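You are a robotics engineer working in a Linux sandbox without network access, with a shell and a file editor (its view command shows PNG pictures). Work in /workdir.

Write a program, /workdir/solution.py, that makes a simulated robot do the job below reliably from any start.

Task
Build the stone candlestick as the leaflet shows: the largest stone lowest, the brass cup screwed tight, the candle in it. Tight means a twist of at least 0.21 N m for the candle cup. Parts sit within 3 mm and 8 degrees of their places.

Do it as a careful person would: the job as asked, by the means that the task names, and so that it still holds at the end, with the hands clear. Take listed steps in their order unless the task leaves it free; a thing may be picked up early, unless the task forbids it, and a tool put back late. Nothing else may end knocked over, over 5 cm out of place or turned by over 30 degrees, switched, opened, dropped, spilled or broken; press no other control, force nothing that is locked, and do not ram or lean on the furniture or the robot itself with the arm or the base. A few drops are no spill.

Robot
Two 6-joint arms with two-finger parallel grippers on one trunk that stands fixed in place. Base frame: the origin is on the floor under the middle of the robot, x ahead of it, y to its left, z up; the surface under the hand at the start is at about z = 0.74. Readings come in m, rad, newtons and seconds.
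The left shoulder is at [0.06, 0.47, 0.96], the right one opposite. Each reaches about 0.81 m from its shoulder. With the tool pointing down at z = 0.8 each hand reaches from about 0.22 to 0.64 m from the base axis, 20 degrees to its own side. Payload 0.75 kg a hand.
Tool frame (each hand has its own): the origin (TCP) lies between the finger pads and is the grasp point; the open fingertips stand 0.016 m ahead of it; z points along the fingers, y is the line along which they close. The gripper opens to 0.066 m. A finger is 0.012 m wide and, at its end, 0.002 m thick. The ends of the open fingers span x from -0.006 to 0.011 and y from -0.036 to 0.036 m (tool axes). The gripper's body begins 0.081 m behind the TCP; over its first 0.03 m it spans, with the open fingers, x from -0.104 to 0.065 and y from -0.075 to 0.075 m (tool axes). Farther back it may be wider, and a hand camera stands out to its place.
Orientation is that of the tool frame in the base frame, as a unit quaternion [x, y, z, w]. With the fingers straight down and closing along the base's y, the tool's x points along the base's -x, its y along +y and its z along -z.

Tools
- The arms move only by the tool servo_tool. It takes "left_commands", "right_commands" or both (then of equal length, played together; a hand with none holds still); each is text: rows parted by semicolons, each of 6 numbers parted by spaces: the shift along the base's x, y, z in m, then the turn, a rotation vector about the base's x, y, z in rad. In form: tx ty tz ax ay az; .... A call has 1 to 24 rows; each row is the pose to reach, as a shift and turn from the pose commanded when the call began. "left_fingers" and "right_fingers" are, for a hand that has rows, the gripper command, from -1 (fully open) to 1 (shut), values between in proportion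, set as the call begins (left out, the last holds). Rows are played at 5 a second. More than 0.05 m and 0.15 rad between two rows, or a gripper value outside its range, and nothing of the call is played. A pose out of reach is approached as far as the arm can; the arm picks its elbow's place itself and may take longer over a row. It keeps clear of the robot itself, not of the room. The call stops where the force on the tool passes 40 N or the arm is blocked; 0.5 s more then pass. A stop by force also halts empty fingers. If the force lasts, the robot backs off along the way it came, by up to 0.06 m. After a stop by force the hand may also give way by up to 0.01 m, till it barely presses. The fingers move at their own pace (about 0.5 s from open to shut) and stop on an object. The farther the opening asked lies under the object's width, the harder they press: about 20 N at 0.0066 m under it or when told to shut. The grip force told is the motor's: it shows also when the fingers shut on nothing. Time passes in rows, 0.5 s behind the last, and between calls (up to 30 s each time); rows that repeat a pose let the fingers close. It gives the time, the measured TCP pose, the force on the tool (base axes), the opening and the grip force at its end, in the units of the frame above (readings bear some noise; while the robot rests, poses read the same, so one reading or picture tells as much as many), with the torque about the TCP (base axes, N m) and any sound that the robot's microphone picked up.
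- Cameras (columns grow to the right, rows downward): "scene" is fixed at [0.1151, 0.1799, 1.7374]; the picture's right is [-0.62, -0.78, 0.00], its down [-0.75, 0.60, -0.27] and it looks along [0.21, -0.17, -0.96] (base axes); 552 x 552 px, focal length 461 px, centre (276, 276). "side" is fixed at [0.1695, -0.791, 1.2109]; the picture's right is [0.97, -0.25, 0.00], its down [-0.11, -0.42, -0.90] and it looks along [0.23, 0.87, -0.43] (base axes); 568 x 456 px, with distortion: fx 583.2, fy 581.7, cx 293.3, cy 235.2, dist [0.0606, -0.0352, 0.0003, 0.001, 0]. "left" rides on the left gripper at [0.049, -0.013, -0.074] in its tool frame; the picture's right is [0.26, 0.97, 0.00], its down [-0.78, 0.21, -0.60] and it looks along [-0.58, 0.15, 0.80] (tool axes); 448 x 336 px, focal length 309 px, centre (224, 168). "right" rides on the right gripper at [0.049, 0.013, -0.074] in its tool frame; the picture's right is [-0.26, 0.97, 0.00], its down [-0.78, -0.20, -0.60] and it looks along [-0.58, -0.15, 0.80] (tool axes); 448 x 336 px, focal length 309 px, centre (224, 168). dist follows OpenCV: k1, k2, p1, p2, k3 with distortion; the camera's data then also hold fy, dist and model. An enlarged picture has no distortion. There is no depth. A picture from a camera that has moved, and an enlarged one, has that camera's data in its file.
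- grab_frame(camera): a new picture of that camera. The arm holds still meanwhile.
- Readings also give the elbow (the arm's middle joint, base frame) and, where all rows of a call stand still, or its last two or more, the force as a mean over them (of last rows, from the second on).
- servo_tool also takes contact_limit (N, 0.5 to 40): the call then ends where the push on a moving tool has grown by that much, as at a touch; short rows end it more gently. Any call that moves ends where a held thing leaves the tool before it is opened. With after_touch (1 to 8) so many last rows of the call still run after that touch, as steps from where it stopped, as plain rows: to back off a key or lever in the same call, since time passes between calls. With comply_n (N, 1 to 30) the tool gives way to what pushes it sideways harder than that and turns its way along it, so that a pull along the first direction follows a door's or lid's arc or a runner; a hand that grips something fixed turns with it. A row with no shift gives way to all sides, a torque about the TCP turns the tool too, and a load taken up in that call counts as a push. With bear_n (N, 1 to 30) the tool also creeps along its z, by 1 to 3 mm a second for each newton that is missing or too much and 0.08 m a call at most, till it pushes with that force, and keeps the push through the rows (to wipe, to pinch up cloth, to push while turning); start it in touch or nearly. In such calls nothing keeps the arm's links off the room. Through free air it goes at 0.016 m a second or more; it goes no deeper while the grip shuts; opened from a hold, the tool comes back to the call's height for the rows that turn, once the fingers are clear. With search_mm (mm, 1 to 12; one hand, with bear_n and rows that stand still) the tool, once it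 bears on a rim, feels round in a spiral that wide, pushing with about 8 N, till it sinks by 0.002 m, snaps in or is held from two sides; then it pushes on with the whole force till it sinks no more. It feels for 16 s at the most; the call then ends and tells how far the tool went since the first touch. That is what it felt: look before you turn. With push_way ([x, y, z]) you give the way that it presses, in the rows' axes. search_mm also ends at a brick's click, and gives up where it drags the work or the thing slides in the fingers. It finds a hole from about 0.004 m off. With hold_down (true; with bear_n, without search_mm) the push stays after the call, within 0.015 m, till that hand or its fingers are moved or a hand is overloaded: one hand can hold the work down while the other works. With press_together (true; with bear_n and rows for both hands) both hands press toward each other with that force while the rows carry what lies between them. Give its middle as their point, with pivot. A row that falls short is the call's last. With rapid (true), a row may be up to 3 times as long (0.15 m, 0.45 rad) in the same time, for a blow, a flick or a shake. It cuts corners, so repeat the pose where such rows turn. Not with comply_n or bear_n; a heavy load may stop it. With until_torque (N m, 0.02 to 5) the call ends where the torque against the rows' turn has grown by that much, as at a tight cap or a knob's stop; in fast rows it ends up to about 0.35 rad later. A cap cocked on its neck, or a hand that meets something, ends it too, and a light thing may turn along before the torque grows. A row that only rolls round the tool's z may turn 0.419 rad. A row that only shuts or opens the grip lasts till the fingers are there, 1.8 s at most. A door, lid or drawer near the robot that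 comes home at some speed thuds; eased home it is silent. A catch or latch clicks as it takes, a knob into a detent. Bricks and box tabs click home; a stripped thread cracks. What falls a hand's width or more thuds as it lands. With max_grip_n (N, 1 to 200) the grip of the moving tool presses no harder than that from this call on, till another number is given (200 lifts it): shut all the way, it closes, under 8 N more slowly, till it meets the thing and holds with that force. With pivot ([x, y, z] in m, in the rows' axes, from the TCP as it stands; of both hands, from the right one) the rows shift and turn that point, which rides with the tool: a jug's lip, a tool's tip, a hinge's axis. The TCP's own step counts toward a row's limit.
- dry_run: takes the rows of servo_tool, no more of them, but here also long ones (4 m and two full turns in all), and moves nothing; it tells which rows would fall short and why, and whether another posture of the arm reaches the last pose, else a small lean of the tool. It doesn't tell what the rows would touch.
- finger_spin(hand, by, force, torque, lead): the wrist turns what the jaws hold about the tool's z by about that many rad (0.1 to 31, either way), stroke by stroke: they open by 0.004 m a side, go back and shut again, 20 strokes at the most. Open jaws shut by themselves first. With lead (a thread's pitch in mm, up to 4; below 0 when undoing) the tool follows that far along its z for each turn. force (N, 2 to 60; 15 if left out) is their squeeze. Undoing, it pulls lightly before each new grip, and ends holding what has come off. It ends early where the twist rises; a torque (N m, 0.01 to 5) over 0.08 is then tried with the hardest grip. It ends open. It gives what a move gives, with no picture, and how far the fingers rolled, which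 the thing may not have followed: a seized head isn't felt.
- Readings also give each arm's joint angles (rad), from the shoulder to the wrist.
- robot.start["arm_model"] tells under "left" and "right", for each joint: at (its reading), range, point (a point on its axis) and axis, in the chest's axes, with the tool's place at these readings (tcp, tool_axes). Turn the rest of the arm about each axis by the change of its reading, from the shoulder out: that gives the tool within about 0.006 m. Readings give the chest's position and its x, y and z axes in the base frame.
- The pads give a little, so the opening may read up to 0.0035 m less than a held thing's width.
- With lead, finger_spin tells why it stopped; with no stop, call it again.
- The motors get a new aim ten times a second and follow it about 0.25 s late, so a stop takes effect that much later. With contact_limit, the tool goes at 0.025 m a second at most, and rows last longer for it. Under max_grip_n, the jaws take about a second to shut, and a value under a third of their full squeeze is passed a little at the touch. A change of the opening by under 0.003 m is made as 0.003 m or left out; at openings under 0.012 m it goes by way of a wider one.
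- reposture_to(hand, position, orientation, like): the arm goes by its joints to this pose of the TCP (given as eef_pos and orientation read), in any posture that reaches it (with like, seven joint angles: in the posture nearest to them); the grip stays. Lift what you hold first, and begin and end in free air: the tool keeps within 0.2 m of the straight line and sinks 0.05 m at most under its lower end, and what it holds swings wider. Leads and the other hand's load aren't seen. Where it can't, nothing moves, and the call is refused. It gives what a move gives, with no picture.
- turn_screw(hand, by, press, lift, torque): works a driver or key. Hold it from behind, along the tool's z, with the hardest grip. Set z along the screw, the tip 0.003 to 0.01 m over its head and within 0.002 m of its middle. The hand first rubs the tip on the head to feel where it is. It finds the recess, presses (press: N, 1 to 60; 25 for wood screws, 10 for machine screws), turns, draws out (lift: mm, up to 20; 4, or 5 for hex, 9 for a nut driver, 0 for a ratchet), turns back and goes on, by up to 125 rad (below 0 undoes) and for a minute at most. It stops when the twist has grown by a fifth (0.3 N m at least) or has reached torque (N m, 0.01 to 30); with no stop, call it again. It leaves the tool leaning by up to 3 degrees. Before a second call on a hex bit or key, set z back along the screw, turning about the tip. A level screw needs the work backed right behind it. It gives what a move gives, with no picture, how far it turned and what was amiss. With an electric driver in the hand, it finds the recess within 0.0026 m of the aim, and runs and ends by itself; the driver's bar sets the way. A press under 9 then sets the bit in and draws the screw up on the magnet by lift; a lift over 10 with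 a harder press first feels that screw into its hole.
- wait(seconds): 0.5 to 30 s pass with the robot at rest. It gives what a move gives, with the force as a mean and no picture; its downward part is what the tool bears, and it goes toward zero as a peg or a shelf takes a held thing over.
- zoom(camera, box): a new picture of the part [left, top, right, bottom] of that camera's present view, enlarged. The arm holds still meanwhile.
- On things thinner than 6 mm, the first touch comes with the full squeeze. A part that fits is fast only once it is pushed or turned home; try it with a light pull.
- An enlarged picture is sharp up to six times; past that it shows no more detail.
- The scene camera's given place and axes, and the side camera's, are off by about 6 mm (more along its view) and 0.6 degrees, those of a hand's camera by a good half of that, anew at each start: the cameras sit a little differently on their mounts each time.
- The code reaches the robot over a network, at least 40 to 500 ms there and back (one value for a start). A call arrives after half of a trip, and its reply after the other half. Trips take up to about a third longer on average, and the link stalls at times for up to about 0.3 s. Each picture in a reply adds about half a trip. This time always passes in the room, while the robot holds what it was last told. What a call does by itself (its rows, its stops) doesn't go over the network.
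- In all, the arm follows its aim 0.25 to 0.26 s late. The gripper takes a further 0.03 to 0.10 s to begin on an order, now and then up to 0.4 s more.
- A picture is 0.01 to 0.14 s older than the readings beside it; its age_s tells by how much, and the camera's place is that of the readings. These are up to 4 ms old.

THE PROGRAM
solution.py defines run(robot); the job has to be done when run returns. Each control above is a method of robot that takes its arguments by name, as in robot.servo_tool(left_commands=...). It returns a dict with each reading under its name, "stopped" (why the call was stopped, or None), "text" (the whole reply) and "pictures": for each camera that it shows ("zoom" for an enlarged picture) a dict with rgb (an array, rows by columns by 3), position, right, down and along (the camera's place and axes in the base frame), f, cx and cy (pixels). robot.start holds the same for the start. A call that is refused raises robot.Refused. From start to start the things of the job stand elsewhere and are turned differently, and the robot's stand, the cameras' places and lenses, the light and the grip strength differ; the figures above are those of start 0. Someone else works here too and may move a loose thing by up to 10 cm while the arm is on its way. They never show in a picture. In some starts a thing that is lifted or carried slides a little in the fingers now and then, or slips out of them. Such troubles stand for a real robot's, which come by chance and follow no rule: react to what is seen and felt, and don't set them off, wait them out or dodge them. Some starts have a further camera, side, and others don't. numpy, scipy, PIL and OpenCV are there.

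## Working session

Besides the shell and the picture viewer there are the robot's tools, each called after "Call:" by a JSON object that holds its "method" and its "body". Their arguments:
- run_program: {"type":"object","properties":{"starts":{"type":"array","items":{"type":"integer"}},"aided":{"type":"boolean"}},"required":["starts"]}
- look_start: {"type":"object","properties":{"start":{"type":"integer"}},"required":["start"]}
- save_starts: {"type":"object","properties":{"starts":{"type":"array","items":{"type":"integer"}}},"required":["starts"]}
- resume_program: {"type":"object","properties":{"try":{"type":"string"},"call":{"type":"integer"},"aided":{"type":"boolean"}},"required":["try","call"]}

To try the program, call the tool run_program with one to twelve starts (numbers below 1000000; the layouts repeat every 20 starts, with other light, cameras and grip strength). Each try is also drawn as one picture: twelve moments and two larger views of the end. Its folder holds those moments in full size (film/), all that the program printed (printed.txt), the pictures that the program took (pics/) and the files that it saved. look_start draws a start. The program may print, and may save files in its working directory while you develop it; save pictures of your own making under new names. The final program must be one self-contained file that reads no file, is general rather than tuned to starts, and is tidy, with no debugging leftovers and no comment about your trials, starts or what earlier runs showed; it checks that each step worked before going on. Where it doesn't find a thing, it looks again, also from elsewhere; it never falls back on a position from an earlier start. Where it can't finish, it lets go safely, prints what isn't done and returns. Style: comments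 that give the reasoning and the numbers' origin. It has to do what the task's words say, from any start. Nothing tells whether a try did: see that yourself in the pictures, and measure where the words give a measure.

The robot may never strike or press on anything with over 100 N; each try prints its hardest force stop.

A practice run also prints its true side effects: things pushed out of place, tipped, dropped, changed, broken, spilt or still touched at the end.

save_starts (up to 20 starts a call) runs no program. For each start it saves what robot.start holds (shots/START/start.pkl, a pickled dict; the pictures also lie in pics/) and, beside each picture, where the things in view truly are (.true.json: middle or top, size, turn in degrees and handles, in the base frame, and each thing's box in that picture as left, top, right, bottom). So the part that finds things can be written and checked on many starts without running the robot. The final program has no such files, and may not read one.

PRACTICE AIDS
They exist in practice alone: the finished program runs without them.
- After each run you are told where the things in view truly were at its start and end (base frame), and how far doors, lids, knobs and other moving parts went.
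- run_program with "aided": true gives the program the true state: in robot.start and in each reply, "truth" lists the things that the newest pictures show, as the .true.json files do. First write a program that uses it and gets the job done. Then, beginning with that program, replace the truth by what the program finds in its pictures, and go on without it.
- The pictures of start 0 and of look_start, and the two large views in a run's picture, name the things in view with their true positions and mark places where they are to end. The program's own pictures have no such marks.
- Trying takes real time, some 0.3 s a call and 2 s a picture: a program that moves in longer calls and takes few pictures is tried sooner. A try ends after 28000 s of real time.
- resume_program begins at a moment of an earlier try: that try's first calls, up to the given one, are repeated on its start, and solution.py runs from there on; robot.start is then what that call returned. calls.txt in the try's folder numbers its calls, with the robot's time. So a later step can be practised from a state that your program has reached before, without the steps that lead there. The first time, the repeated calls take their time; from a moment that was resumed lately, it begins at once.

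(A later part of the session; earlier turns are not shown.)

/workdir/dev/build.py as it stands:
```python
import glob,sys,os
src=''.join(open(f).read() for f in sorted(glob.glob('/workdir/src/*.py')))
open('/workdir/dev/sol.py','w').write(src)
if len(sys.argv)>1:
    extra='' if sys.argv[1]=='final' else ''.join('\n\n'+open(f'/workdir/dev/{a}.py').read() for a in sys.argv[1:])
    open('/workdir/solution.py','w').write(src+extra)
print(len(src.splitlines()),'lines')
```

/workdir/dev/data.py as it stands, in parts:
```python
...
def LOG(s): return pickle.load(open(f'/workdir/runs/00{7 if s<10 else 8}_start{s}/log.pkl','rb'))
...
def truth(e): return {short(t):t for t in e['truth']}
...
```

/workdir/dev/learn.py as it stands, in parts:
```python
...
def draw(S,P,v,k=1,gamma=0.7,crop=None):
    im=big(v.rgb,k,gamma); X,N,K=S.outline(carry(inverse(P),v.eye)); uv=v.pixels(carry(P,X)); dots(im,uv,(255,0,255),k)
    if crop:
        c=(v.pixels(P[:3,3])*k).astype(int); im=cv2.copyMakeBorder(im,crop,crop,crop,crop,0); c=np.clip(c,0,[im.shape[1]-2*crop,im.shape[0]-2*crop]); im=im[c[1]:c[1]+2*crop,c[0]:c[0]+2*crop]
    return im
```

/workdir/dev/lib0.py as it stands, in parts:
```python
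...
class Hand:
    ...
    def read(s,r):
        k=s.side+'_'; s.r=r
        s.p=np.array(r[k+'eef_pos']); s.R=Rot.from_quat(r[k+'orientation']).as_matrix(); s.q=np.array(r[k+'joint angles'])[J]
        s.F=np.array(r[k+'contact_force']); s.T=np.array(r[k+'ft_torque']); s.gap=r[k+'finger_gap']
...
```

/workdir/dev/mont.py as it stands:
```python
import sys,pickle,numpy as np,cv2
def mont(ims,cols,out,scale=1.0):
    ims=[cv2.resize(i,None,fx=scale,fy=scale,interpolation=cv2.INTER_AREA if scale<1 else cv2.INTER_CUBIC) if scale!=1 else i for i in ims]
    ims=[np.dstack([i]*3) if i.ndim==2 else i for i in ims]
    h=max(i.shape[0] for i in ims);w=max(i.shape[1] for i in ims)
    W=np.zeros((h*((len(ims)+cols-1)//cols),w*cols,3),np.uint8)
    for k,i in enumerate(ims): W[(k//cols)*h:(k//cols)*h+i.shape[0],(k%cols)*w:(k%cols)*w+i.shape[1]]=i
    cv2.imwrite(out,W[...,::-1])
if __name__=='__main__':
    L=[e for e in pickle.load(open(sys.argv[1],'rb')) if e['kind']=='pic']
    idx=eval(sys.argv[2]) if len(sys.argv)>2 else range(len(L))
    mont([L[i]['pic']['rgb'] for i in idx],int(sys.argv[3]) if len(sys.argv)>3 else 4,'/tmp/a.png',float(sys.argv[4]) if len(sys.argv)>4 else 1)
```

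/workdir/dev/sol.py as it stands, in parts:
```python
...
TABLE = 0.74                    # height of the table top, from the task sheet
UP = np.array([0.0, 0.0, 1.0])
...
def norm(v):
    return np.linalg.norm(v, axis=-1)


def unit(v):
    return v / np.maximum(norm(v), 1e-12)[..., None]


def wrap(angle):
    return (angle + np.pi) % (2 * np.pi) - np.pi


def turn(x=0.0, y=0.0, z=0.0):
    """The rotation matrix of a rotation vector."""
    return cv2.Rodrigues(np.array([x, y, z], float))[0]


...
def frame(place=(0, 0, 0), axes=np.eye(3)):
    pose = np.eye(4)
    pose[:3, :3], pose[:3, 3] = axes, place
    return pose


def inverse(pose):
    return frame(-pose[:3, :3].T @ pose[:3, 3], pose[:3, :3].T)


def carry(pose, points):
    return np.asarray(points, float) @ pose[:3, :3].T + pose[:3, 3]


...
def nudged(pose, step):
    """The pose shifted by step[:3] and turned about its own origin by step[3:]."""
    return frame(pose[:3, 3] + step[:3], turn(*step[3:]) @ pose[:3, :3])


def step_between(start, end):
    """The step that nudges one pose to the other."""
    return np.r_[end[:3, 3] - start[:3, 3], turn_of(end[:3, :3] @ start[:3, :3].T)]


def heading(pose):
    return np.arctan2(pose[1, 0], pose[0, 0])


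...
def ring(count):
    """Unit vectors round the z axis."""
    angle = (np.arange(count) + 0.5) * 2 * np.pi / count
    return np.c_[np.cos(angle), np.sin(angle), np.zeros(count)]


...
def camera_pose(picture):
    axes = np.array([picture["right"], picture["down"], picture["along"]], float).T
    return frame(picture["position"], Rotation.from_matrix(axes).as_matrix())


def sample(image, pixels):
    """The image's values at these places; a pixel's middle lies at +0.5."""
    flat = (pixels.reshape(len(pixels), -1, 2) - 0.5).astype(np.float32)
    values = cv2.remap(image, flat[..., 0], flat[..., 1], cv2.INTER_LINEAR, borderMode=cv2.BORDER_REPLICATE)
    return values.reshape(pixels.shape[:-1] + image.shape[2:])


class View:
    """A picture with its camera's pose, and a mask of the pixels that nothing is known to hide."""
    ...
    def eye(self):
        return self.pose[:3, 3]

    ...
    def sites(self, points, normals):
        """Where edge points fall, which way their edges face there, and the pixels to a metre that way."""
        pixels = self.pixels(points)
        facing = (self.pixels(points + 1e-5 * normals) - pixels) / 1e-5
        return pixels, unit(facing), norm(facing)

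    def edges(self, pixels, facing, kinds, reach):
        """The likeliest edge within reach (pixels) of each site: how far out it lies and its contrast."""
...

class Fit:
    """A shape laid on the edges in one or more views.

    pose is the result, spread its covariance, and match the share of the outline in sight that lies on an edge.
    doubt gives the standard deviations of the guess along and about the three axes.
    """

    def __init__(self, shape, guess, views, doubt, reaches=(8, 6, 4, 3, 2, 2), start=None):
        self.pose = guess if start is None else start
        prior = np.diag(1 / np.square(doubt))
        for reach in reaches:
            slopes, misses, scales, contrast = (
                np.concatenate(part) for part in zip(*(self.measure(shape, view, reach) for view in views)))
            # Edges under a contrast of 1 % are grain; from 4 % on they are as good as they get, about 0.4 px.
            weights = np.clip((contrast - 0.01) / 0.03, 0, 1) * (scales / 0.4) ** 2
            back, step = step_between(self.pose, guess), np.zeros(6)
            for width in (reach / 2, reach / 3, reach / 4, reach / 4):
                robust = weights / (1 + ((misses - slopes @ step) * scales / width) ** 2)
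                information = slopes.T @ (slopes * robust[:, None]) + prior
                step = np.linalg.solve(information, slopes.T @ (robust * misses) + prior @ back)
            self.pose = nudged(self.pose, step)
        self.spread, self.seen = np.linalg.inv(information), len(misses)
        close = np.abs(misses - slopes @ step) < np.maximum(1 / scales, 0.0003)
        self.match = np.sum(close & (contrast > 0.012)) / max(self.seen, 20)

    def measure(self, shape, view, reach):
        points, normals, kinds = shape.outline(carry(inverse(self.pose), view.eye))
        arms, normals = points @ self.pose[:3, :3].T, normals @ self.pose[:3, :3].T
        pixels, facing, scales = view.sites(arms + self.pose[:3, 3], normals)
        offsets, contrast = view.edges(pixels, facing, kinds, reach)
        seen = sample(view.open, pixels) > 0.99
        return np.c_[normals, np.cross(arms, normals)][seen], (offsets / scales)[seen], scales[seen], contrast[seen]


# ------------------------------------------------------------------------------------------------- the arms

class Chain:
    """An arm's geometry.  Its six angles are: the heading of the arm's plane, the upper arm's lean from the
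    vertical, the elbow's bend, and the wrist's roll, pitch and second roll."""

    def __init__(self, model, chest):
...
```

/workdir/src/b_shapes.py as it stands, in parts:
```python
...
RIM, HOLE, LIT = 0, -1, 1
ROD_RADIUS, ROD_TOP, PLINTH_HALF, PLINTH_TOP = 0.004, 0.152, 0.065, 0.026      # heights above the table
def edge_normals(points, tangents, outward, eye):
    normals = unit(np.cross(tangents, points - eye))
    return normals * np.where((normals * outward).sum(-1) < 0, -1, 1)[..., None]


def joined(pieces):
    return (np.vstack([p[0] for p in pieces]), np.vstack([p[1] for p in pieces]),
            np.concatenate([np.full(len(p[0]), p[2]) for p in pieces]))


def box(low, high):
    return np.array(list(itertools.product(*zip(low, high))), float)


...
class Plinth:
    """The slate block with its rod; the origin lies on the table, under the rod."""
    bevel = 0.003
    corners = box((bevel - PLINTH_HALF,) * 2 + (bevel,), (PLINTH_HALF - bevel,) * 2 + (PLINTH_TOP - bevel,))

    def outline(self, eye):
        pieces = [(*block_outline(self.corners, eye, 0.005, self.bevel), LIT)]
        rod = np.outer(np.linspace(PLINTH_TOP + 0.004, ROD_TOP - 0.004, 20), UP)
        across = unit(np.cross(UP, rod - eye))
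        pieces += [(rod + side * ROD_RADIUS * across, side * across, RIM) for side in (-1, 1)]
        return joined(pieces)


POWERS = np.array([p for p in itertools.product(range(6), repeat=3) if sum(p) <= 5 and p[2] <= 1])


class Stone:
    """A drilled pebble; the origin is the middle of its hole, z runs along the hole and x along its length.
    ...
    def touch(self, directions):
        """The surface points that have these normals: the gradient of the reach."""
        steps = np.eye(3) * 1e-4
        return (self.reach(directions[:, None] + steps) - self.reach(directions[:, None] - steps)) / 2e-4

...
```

View /tmp/a.png

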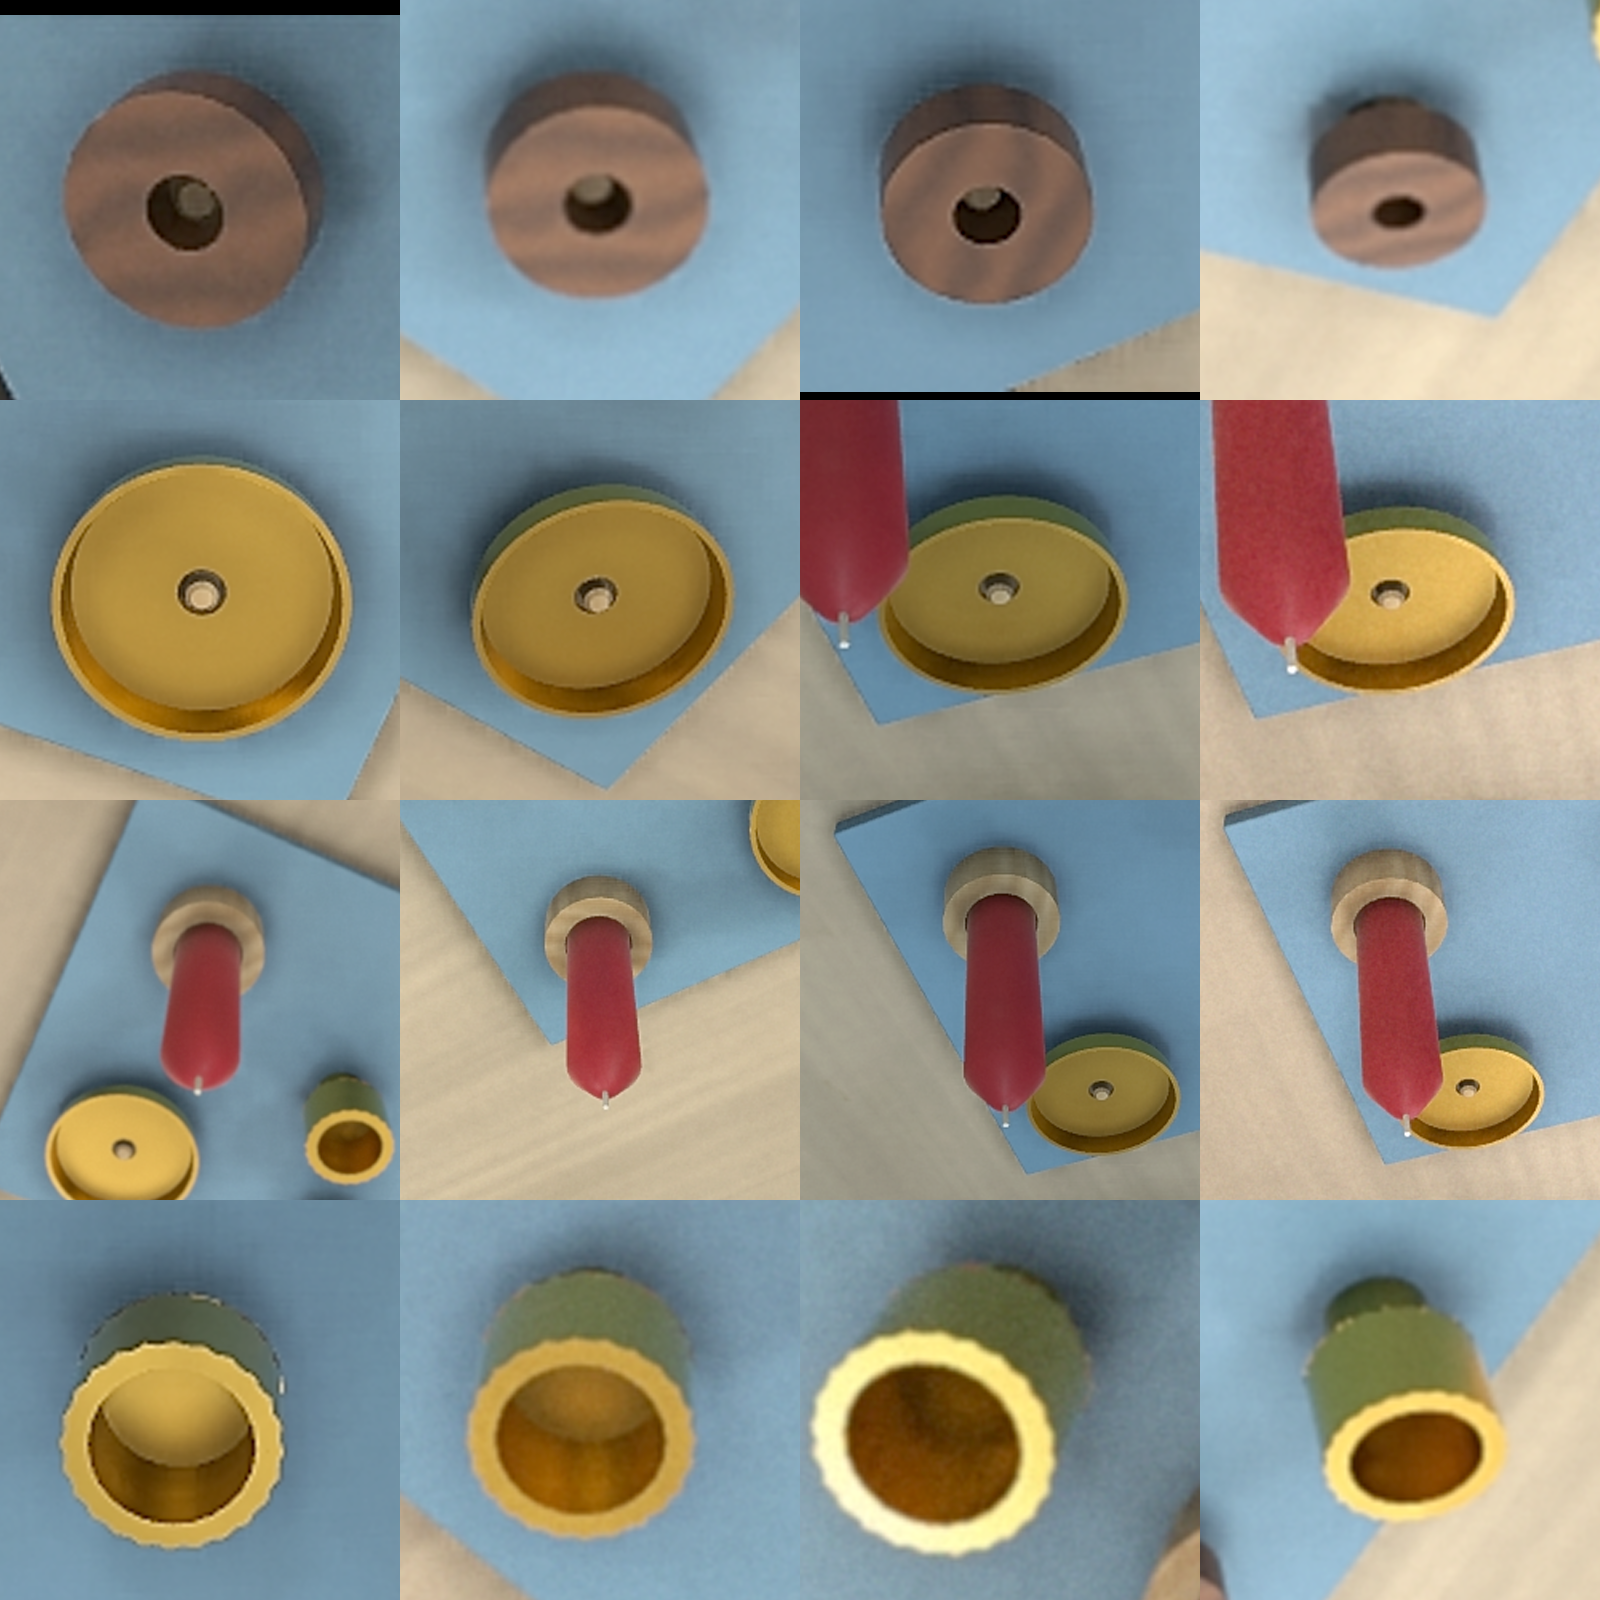

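```bash
cd /workdir && cat >> src/b_shapes.py <<'E'


class Turned:
    """A turned part, given by its cross-section: corners (radius, height) in mm, anticlockwise, about an origin
    on the axis at half height.  Where creases is false, the corners show only in the silhouette."""
    cell = 0.0001

    def __init__(self, section, creases=True):
        self.section, self.creases = np.array(section) / 1000, creases
        self.half = np.array([self.section[:, 0].max()] * 2 + [self.section[:, 1].max()])
        self.solid = np.zeros((int(2 * self.half[2] / self.cell) + 3, int(self.half[0] / self.cell) + 3), np.uint8)
        cv2.fillPoly(self.solid, [np.round(self.cells(self.section)).astype(np.int32)], 1)
        self.solid = cv2.erode(self.solid, np.ones((3, 3)))

    def cells(self, places):
        return (places + [0, self.half[2]]) / self.cell + [0, 1]

    def reach(self, directions):
        return (np.stack([norm(directions[..., :2]), directions[..., 2]], -1) @ self.section.T).max(-1)

    def in_sight(self, points, eye):
        path = points[:, None] + unit(eye - points)[:, None] * np.geomspace(0.0004, 0.07, 50)[:, None]
        cells = self.cells(np.stack([norm(path[..., :2]), path[..., 2]], -1)).round().astype(int)
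        cells = np.clip(cells, 0, np.array(self.solid.shape[::-1]) - 1)
        return ~self.solid[cells[..., 1], cells[..., 0]].any(1)

    def outline(self, eye):
        sides = np.roll(self.section, -1, 0) - self.section
        faces = unit(sides[:, ::-1] * [1, -1])      # outward normals of the sides that begin at each corner
        pieces = []
        for (radius, height), side, face, last in zip(self.section, sides, faces, np.roll(faces, 1, 0)):
            if radius > 0.003:
                out = ring(max(int(radius / 0.00035), 24))
                points = out * radius + UP * height
                facing = [((out * f[0] + UP * f[1]) * (eye - points)).sum(-1) > 0 for f in (face, last)]
                keep = (facing[0] | facing[1]) if self.creases else (facing[0] != facing[1])
                points, out = points[keep], out[keep]
                pieces.append((points, edge_normals(points, np.cross(UP, out), out, eye)))
            # An outer wall's silhouette lies where its normal is square to the line of sight.
            cosine = (radius + face[1] * (height - eye[2]) / max(face[0], 1e-6)) / max(norm(eye[:2]), 1e-6)
            if face[0] > 0.1 and radius > 0.003 and abs(cosine) < 0.95:
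                count = max(int(norm(side) / 0.002), 1)
                along = [radius, height] + np.outer((np.arange(count) + 0.5) / count, side)
                for angle in np.arctan2(eye[1], eye[0]) + np.arccos(cosine) * np.array([-1, 1]):
                    basis = np.array([[np.cos(angle), np.sin(angle), 0], UP])
                    pieces.append((along @ basis, np.tile(face @ basis, (count, 1))))
        points, normals, kinds = joined([(*piece, RIM) for piece in pieces])
        keep = self.in_sight(points, eye)
        return points[keep], normals[keep], kinds[keep]
E
python3 dev/build.py
cat >> dev/learn.py <<'E'
def learn_turned(sec,creases,items,reaches,free):
    sec=np.array(sec,float); n=sec.size
    for reach in reaches:
        S=Turned(sec,creases); N=n+6*len(items); H=np.zeros((N,N)); b=np.zeros(N); res=[]
        for i,it in enumerate(items):
            v=it['view']; P=it['pose']; X,Nl,K=S.outline(carry(inverse(P),v.eye)); R=P[:3,:3]
            A=X@R.T; Nw=Nl@R.T; px,fa,sc=v.sites(A+P[:3,3],Nw); o,c=v.edges(px,fa,K,reach); ok=sample(v.open,px)>.99
            rz=np.c_[norm(X[:,:2]),X[:,2]]; d=norm(rz[:,None]-S.section[None]); j=d.argmin(1); on=d.min(1)<1e-6
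            Js=np.zeros((len(X),n)); r=np.arange(len(X)); Js[r,2*j]=(Nl*unit(X*[1,1,0])).sum(1)*(on|(abs(Nl[:,2])<.05)); Js[r,2*j+1]=Nl[:,2]*on
            J=np.c_[Js,Nw,np.cross(A,Nw)]; w=np.clip((c-.01)/.03,0,1)*ok*(sc/.4)**2/(1+(o/(reach/3))**2)
            idx=np.r_[np.arange(n),n+6*i+np.arange(6)]; H[np.ix_(idx,idx)]+=J.T@(J*w[:,None]); b[idx]+=J.T@(w*o/sc)
            j=idx[-6:]; pr=1/np.square(it['doubt']); H[j,j]+=pr; b[j]+=pr*step_between(P,it['prior']); res.append((o/sc)[ok])
        H[np.arange(n),np.arange(n)]+=1/np.where(np.ravel(free),.0005,1e-6)**2
        x=np.linalg.solve(H,b); sec=sec+1000*x[:n].reshape(-1,2)
        for i,it in enumerate(items): it['pose']=nudged(it['pose'],x[n+6*i:n+6+6*i])
    print(np.percentile(abs(np.concatenate(res)),[50,90])*1000,sec.round(2).tolist()); return Turned(sec,creases)
E
cat > dev/r2.py <<'E'
from learn import *
D=pickle.load(open('/tmp/fitviews.pkl','rb')); ims=[]
SEC=dict(collar=([(4.4,-5),(14,-5),(14,5),(4.4,5)],[(0,0),(1,0),(1,0),(1,0)],.761),
 dish=([(4.4,-4.5),(27,-4.5),(27,4.5),(25.3,4.5),(25.3,-2.5),(4.4,-2.5)],[(0,0),(1,0),(1,0),(1,0),(1,1),(1,1)],.7605),
 cup=([(0,-17),(8.5,-17),(8.5,-5),(14.2,-5),(14.2,17),(10.8,17),(10.8,0),(0,0)],[(0,0),(1,0),(0,0),(1,1),(1,0),(1,0),(0,1),(0,0)],.765),
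 candle=([(0,-50),(10.5,-50),(10.5,30),(3.1,42),(0.7,43),(0.7,50),(0,50)],[(0,0),(0,0),(1,1),(0,1),(0,0),(0,0),(0,0)],.798))
for k,x in D.items():
    items=[]
    for s,pic,pose,op,t in x:
        v=View(pic,pose); v.open=op.astype(np.float32); P=frame([*t['centre'][:2],SEC[k][2]]); dbt=[.002,.002,.0004,.003,.003,.001]
        F=Fit(Turned(SEC[k][0],k!='candle'),P,[v],dbt,(10,8,6,4,3))
        items.append(dict(view=v,pose=F.pose,prior=P,doubt=dbt,s=s))
    S=learn_turned(SEC[k][0],k!='candle',items,(4,4,3,3,2,2),SEC[k][1])
    d=np.array([step_between(it['prior'],it['pose']) for it in items]); print(k,d.mean(0)*1000,d.std(0)*1000)
    ang=[unit(it['view'].eye-it['pose'][:3,3])[2] for it in items]
    for i in np.argsort(ang)[[0,1,4,12]]: ims.append(draw(S,items[i]['pose'],items[i]['view'],{'collar':4,'cup':3.5,'dish':2.6,'candle':1.6}[k],crop=190))
mont(ims,4,'/tmp/a.png')
E
python3 dev/r2.py
```

```text
429 lines
[0.06 0.25] [[4.4, -5.0], [13.73, -5.0], [13.86, 5.0], [4.32, 5.0]]
collar [-0.22 -0.38  0.    0.1   0.26 -0.  ] [1.34 1.03 0.24 1.11 0.82 0.  ]
[0.09 0.68] [[4.4, -4.5], [25.33, -4.5], [27.04, 4.5], [25.29, 4.5], [24.2, -2.68], [4.37, -2.25]]
dish [-0.09 -0.28 -0.    0.64  0.09 -0.  ] [1.39 0.75 1.06 3.26 3.16 0.  ]
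[0.11 0.73] [[0.0, -50.0], [10.5, -50.0], [10.38, 28.93], [3.1, 40.17], [0.7, 43.0], [0.7, 50.0], [0.0, 50.0]]
candle [ 0.04 -0.29  0.15  1.69  1.86 -0.  ] [1.97 1.3  0.53 8.71 6.8  0.  ]
[0.11 0.59] [[0.0, -17.0], [8.86, -17.0], [8.5, -5.0], [14.04, -4.17], [14.21, 17.0], [10.71, 17.0], [10.8, -2.79], [0.0, 0.0]]
cup [-0.28 -0.17 -0.13  0.51  0.74 -0.  ] [1.79 1.04 0.51 2.18 2.2  0.  ]
```

View /tmp/a.png

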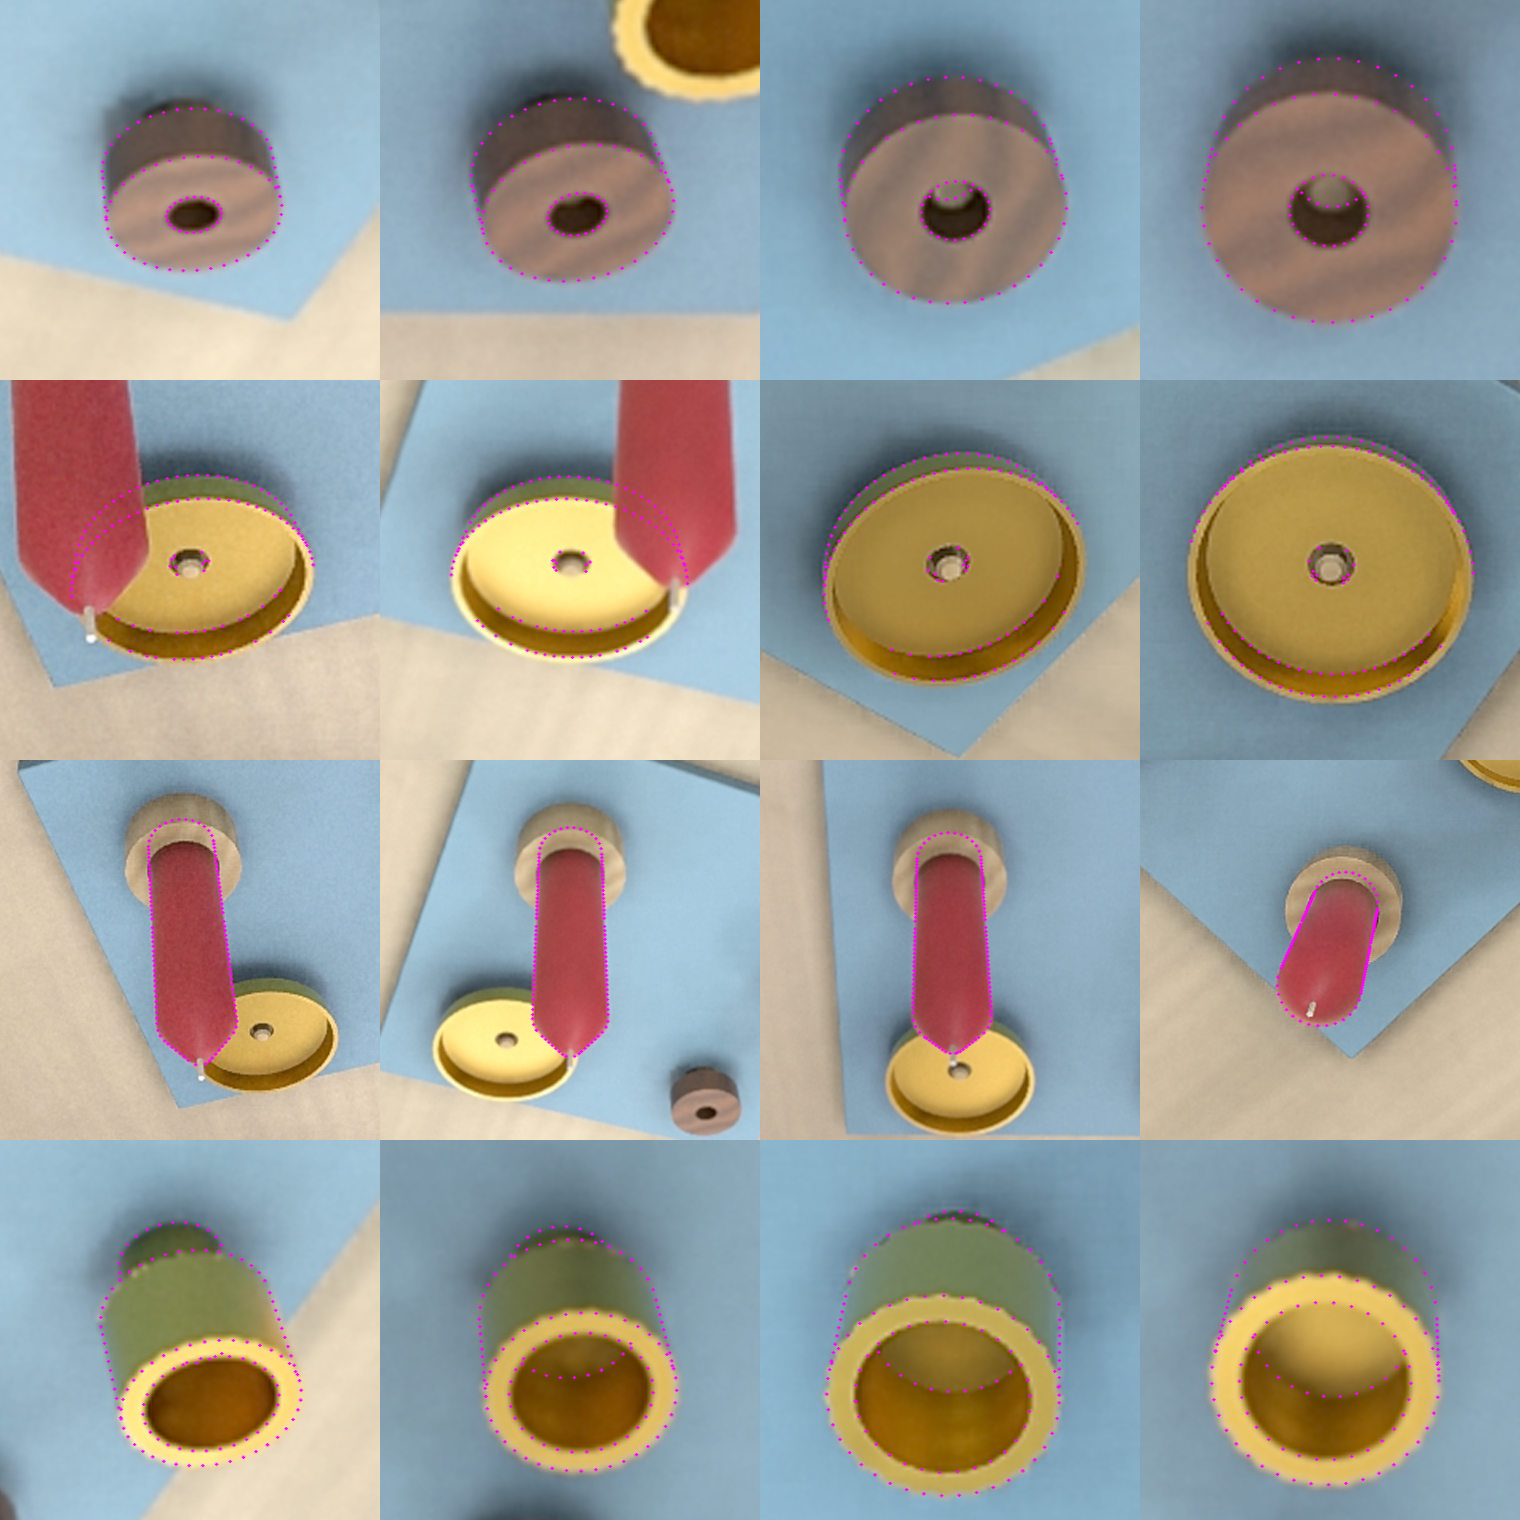

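```bash
cd /workdir && python3 - <<'E'
p='src/b_shapes.py'; s=open(p).read()
s=s.replace("np.zeros((int(2 * self.half[2] / self.cell) + 3, int(self.half[0] / self.cell) + 3), np.uint8)","np.zeros((int(2 * self.half[2] / self.cell) + 5, int(self.half[0] / self.cell) + 5), np.uint8)")
s=s.replace('''    corners = box((bevel - PLINTH_HALF,) * 2 + (bevel,), (PLINTH_HALF - bevel,) * 2 + (PLINTH_TOP - bevel,))

''','''    corners = box((bevel - PLINTH_HALF,) * 2 + (bevel,), (PLINTH_HALF - bevel,) * 2 + (PLINTH_TOP - bevel,))
    half = np.array([PLINTH_HALF, PLINTH_HALF, 0.0])

    def __init__(self):
        self.built = PLINTH_TOP         # the height up to which parts cover the rod

    def skin(self):
        flat = np.linspace(-PLINTH_HALF, PLINTH_HALF, 17)
        top = [(x, y, PLINTH_TOP) for x in flat for y in flat]
        return np.vstack([top] + [ring(6) * ROD_RADIUS + UP * z for z in np.linspace(PLINTH_TOP, ROD_TOP, 30)])

''')
s=s.replace('''        rod = np.outer(np.linspace(PLINTH_TOP + 0.004, ROD_TOP - 0.004, 20), UP)
''','''        rod = np.outer(np.arange(self.built + 0.004, ROD_TOP - 0.002, 0.004), UP)
''')
s=s.replace('''    def outline(self, eye):
        # Normals are spread''','''    def skin(self):
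        return self.touch(np.vstack([unit((ring(32) + UP * z) / self.half) for z in (-1, -0.3, 0, 0.3, 0.7, 1.5)]))

    def outline(self, eye):
        # Normals are spread''')
s=s.replace('''    def in_sight(self''','''    def skin(self):
        ends = zip(self.section, np.roll(self.section, 1, 0))
        places = np.vstack([np.linspace(a, b, int(norm(b - a) / 0.006) + 1, endpoint=False) for a, b in ends])
        return np.vstack([ring(int(radius / 0.001) + 1) * radius + UP * height for radius, height in places])

    def in_sight(self''')
open(p,'w').write(s)
p='src/c_vision.py'; s=open(p).read()
a=s.index('class Fit:')
s=s[:a]+'''class Fit:
    """A shape laid on the edges in one or more views.

    doubt gives the standard deviations of the guess along and about the three axes, and capture how far off its
    outline may lie.  pose is the result, spread its covariance, and match the share of the outline in sight
    that lies on an edge.
    """

    def __init__(self, shape, guess, views, doubt, capture=0.004):
        self.pose = guess
        prior = np.diag(1 / np.square(doubt))
        # The search narrows to 2 px, or to 0.4 mm in a close view, where the shapes are the coarser of the two.
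        pixel = np.array([norm(view.eye - guess[:3, 3]) / view.focal for view in views])
        last = np.maximum(2 * pixel, 0.0004)
        rounds = 4 + int(2 * np.log2(max(capture / last.min(), 1)))
        for reaches in [*np.geomspace(np.maximum(capture, last), last, rounds), last]:
            slopes, misses, contrast, reach, grain = (np.concatenate(part) for part in zip(
                *(self.measure(shape, *each) for each in zip(views, reaches, last / 5))))
            # Edges under a contrast of 1 % are grain; from 4 % on they are as good as they get.
            weights = np.clip((contrast - 0.01) / 0.03, 0, 1) / grain ** 2
            back, step = step_between(self.pose, guess), np.zeros(6)
            for width in (reach / 2, reach / 3, reach / 4, reach / 4):
                robust = weights / (1 + ((misses - slopes @ step) / width) ** 2)
                information = slopes.T @ (slopes * robust[:, None]) + prior
                step = np.linalg.solve(information, slopes.T @ (robust * misses) + prior @ back)
            self.pose = nudged(self.pose, step)
        self.spread, self.seen = np.linalg.inv(information), len(misses)
        close = np.exp(-0.5 * ((misses - slopes @ step) / (2 * grain)) ** 2)
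        self.match = np.sum(close * np.clip((contrast - 0.005) / 0.01, 0, 1)) / max(self.seen, 30)

    def measure(self, shape, view, reach, grain):
        points, normals, kinds = shape.outline(carry(inverse(self.pose), view.eye))
        arms, normals = points @ self.pose[:3, :3].T, normals @ self.pose[:3, :3].T
        pixels, facing, scales = view.sites(arms + self.pose[:3, 3], normals)
        offsets, contrast = view.edges(pixels, facing, kinds, round(min(reach * np.median(scales), 60)))
        seen = sample(view.open, pixels) > 0.99
        same = np.ones(seen.sum())
        return (np.c_[normals, np.cross(arms, normals)][seen], (offsets / scales)[seen], contrast[seen],
                reach * same, grain * same)


# ------------------------------------------------------------------------------------------------- finding things
# Colours are compared as tones: the logarithms of brightness, red over green and green over blue, each taken
# against the table's wood in the same picture.  That takes out the light and the camera's cast.
BOARD_TONE, BOARD_HEIGHT = np.array([-0.10, -0.37, -0.31]), 0.008
CELL = 0.002
GRID = np.stack(np.meshgrid(np.arange(0.18, 0.76, CELL), np.arange(-0.66, 0.66, CELL), indexing="ij"), -1)


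def tones(rgb):
    red, green, blue = np.moveaxis(np.log(rgb + 8.0), -1, 0)
    return np.stack([(red + green + blue) / 3, red - green, green - blue], -1)


def cell_of(points):
    index = np.round((np.asarray(points)[..., :2] - GRID[0, 0]) / CELL).astype(int)
    return tuple(np.moveaxis(np.clip(index, 0, np.array(GRID.shape[:2]) - 1), -1, 0))


def disc_mean(values, radius):
    size = 2 * round(radius / CELL) + 1
    disc = cv2.getStructuringElement(cv2.MORPH_ELLIPSE, (size, size)).astype(np.float32)
    return cv2.filter2D(values.astype(np.float32), -1, disc / disc.sum())


class Flat:
    """Views laid flat on GRID at one height: each cell's tone and which view gave it (-1 for none)."""

    def __init__(self, views, height):
        self.tone, self.source = np.zeros(GRID.shape[:2] + (3,), np.float32), np.full(GRID.shape[:2], -1)
        points, nearest = np.dstack([GRID, np.full(GRID.shape[:2], height)]), np.full(GRID.shape[:2], np.inf)
        for index, view in enumerate(views):
            pixels = view.pixels(points)
            seen, tone = sample(view.open, pixels) > 0.99, tones(sample(view.image, pixels))
            # Between the table's front edge and the leaflet nearly all is wood or board.
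            ground = tone[seen & (np.abs(GRID[..., 0] - 0.42) < 0.15)]
            if len(ground) < 300:
                continue
            wood = np.median(ground - np.outer(ground[:, 1] + ground[:, 2] < -0.1, BOARD_TONE), axis=0)
            off_middle = norm(pixels - np.array(view.rgb.shape[1::-1]) / 2)
            better = seen & (off_middle < nearest)
            self.tone[better], self.source[better], nearest[better] = tone[better] - wood, index, off_middle[better]

    def like(self, tone, spread):
        return np.exp(-0.5 * np.square((self.tone - tone) / spread).sum(-1)) * (self.source >= 0)


class Part:
    """One thing of the kit.  rest is the height of its origin above the table as it is laid out."""

    def __init__(self, name, shape, tone, spread, rest):
        self.name, self.shape, self.tone, self.spread, self.rest = name, shape, tone, spread, rest
        self.skin, self.half = shape.skin(), shape.half
        self.pose, self.built = None, False

    def stances(self, fallen):
        """The ways it may be turned, as it is laid out or after a fall."""
        if isinstance(self.shape, Plinth):
            return [] if fallen else [turn(z=a) for a in np.arange(4) * np.pi / 8]
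        if isinstance(self.shape, Stone):
            return [turn(z=a) @ turn(x=np.pi * fallen) for a in np.arange(8) * np.pi / 4]
        if not fallen:
            return [np.eye(3)]
        lying = [turn(z=a) @ turn(y=np.pi / 2) for a in np.arange(16) * np.pi / 8]
        return [turn(x=np.pi)] + (lying if self.half[2] > 0.01 else [])

    def doubt(self, across, height):
        """Standard deviations for a Fit.  Only a stone can lie askew, on a board's edge."""
        tilt = {Plinth: 0.003, Stone: 0.08, Turned: 0.03}[type(self.shape)]
        return [across, across, height, tilt, tilt, 0.3]

    def candidates(self, flat, allowed, count):
        """The cells where the map looks most like this part: its colour inside, another one around it."""
        like = flat.like(self.tone, self.spread)
        inner, outer = 0.85 * self.half[1], 1.1 * self.half[0] + 0.004
        body = disc_mean(like, inner)
        wide, wider = disc_mean(like, outer) * outer ** 2, disc_mean(like, outer + 0.01) * (outer + 0.01) ** 2
        score = body - 0.7 * (wider - wide) / ((outer + 0.01) ** 2 - outer ** 2)
        if isinstance(self.shape, Stone):       # the dark hole gives away even the stone of the table's colour
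            score += body * np.clip(disc_mean(flat.tone[..., 0], 0.01) - disc_mean(flat.tone[..., 0], 0.002), 0, 1)
        score, cells = score * allowed, []
        while len(cells) < count and score.max() > 0.15:
            cells.append(np.unravel_index(score.argmax(), score.shape))
            score[norm(GRID - GRID[cells[-1]]) < inner] = 0
        return cells

    def share(self, flat, pose, view):
        """How much of the outline's inside has this part's colour."""
        points = carry(pose, self.shape.outline(carry(inverse(pose), view.eye))[0])
        hull = cv2.convexHull(view.pixels(points).astype(np.float32))
        pixels = view.pixels(np.dstack([GRID, np.full(GRID.shape[:2], flat.height)]))
        mask = np.zeros(view.open.shape, np.float32)
        cv2.fillConvexPoly(mask, hull.astype(np.int32), 1)
        inside = (sample(mask, pixels) > 0.9) & (flat.source >= 0)
        return flat.like(self.tone, self.spread)[inside].sum() / max(inside.sum(), 1)

    def search(self, views, allowed=True, fallen=False):
        """The best Fit of this part anywhere in the allowed cells, or None."""
        flat = Flat(views, TABLE + max(self.rest, 0.02))
        best = None
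        for cell in self.candidates(flat, allowed, 3):
            view = views[flat.source[cell]]
            sight = np.r_[GRID[cell], flat.height] - view.eye
            fits = []
            for axes in self.stances(False) + (self.stances(True) if fallen else []):
                height = TABLE + (self.rest if axes[2, 2] > 0.9 else np.abs(axes[2]) @ self.half + 0.004)
                spot = view.eye + sight * (max(height, TABLE + 0.02) - view.eye[2]) / sight[2]
                guess = frame([*spot[:2], height], axes)
                fits.append(Fit(self.shape, guess, [view], self.doubt(0.01, 0.003), 0.006 + 0.08 * self.half[0]))
            fit = max(fits, key=lambda each: each.match)
            fit.colour = self.share(flat, fit.pose, view)
            if best is None or fit.match * fit.colour ** 0.5 > best.match * best.colour ** 0.5:
                best = fit
        return best
'''
s=s.replace("        self.tone, self.source = np.zeros","        self.height = height\n        self.tone, self.source = np.zeros")
open(p,'w').write(s)
E
cat > dev/mkparts.py <<'E'
import pickle,sys,textwrap,numpy as np
M=pickle.load(open(sys.argv[1],'rb'))
TONE=dict(grey=((-0.27,-0.10,-0.19),(0.15,0.05,0.06)),white=((0.14,-0.06,-0.11),(0.12,0.05,0.05)),red=((-0.68,0.47,0.0),(0.25,0.15,0.08)),tan=((-0.11,0.01,0.03),(0.15,0.05,0.06)),black=((-1.0,-0.08,-0.17),(0.25,0.08,0.08)))
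o='''

def kit():
    """The plinth, and the parts in the leaflet's order.  Shapes and tones were measured from pictures of them."""
    def stone(name, tone, spread, half, mouth, factors):
        return Part(name, Stone(half, factors, mouth), tone, spread, half[2] + BOARD_HEIGHT / 2)

    brass = (-0.35, 0.13, 0.65), (0.45, 0.15, 0.25)
    return Part("plinth", Plinth(), (-0.65, -0.10, -0.19), (0.17, 0.06, 0.06), 0.0), [
'''
for k,(h,f,m) in M.items():
    t=lambda v,d:'('+', '.join(f'{round(float(x),d):g}' for x in v)+')'
    o+=f'        stone("{k} stone", {t(TONE[k][0],2)}, {t(TONE[k][1],2)}, {t(h,4)},\n              {t(m,5)[:-1].rsplit(",",2)[0]}, {round(m[2],3):g}, {round(m[3],3):g}),\n'
    o+=textwrap.fill('('+', '.join(str(int(round(x*1000))) for x in f)+')),',118,initial_indent=' '*14,subsequent_indent=' '*15)+'\n'
o+='''        Part("collar", Turned([(4.35, -5), (13.9, -5), (13.9, 5), (4.35, 5)]),
             (-0.7, 0.22, 0.07), (0.25, 0.1, 0.08), 0.021),
        Part("drip dish", Turned([(4.35, -4.5), (25.3, -4.5), (27, 4.5), (25.3, 4.5), (24.2, -2.4), (4.35, -2.4)]),
             *brass, 0.0205),
        Part("cup", Turned([(0, -17), (8.8, -17), (8.8, -4.2), (14.1, -4.2), (14.2, 17), (10.75, 17), (10.75, -3),
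                            (0, -3)]), *brass, 0.025),
        Part("candle", Turned([(0, -50), (10.45, -50), (10.45, 29), (3.1, 40.2), (0.7, 43), (0.7, 50), (0, 50)],
                              creases=False), (-0.9, 0.95, -0.24), (0.35, 0.25, 0.12), 0.058)]
'''
open('/workdir/src/c_vision2_kit.py','w').write(o)
E
python3 dev/mkparts.py dev/stones0.pkl; python3 dev/build.py
cat > dev/sv1.py <<'E'
from data import *
from sol import *
import time
plinth,parts=kit(); R={}
for s in range(20):
    T=[e for e in LOG(s) if e.get('tag') in('tile','scene')]; tr=truth(T[0]); views=[View(e['pic'],camera_pose(e['pic'])) for e in T[1:]]; t0=time.time(); off=None; o=''
    for p in [plinth]+parts:
        k=p.name.replace(' stone','').replace('drip ',''); f=p.search(views)
        if f is None: o+=f' {k}:NONE'; continue
        d=(f.pose[:2,3]-tr[k]['centre'][:2])*1000
        if off is None: off=d
        e=norm(d-off); ye=np.degrees(wrap(heading(f.pose)-np.radians(tr[k]['yaw'])))
        R.setdefault(k,[]).append((e,f.match,f.colour))
        if e>9 or f.match<0.55 or (isinstance(p.shape,Stone) and abs(ye)>10): o+=f' {k}: e{e:.0f} y{ye:.0f} m{f.match:.2f} c{f.colour:.2f}'
    print(s,f'{time.time()-t0:.1f}s',off.round(),o)
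for k,v in R.items(): print(k,np.min(v,0),np.median(v,0),np.max(v,0))
E
python3 dev/sv1.py
```

```text
606 lines
0 7.9s [-18. -11.]  cup: e317 y-157 m0.62 c0.77 candle: e9 y-94 m0.96 c0.60
1 7.2s [ 3. -3.]  cup: e120 y-95 m0.45 c0.80
2 7.1s [19. 14.]  cup: e317 y-87 m0.55 c0.85 candle: e13 y-86 m0.94 c0.64
3 7.4s [12. -3.]  tan: e2 y-167 m0.78 c0.74 cup: e120 y117 m0.42 c0.78
4 7.8s [-5. -6.]  red: e27 y6 m0.85 c0.57 cup: e149 y-94 m0.52 c0.52
5 7.7s [-4. -6.]  cup: e407 y21 m0.54 c0.78
6 8.4s [-5. -5.]  cup: e119 y120 m0.46 c0.83 candle: e10 y-88 m0.77 c0.47
7 8.2s [-9. -1.]  cup: e77 y82 m0.40 c0.81
8 8.8s [-5. -7.]  cup: e134 y133 m0.45 c0.77
9 7.9s [-11.  -7.]  cup: e347 y-85 m0.61 c0.93
10 8.5s [-12. -23.]  cup: e111 y-82 m0.40 c0.85
11 8.0s [ -5. -10.]  cup: e70 y98 m0.49 c0.84
12 8.6s [ 1. -1.]  cup: e114 y150 m0.46 c0.74
13 8.2s [3. 4.]  cup: e117 y-107 m0.46 c0.81
14 7.9s [ -7. -12.]  cup: e302 y-77 m0.58 c0.83
15 9.2s [ 6. -0.] 
16 8.2s [ -4. -22.]  cup: e127 y-98 m0.45 c0.76 candle: e10 y-98 m0.95 c0.60
17 8.2s [3. 5.]  cup: e78 y-62 m0.45 c0.84
18 8.5s [19.  8.]  cup: e95 y-113 m0.43 c0.79 candle: e11 y-92 m0.96 c0.59
19 8.1s [-2.  4.]  tan: e1 y10 m0.80 c0.76 cup: e318 y50 m0.59 c0.77
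plinth [0.   0.75 0.5 ] [0.   0.9  0.82] [0.   0.98 0.89]
grey [0.92 0.79 0.72] [2.65 0.87 0.77] [5.93 0.94 0.81]
white [0.41 0.9  0.68] [2.17 0.97 0.76] [5.17 0.98 0.81]
red [0.58 0.85 0.57] [2.33 0.97 0.7 ] [27.35  0.98  0.72]
tan [0.75 0.71 0.62] [3.2  0.84 0.77] [8.71 0.97 0.82]
black [0.39 0.87 0.56] [1.98 0.94 0.66] [6.79 0.98 0.67]
collar [0.11 0.81 0.22] [3.11 0.95 0.51] [5.36 0.97 0.61]
dish [0.98 0.64 0.49] [2.31 0.74 0.71] [5.95 0.85 0.77]
cup [3.71 0.4  0.52] [119.81   0.46   0.79] [407.29   0.93   0.93]
candle [1.59 0.77 0.47] [5.12 0.93 0.6 ] [13.01  0.96  0.68]
```

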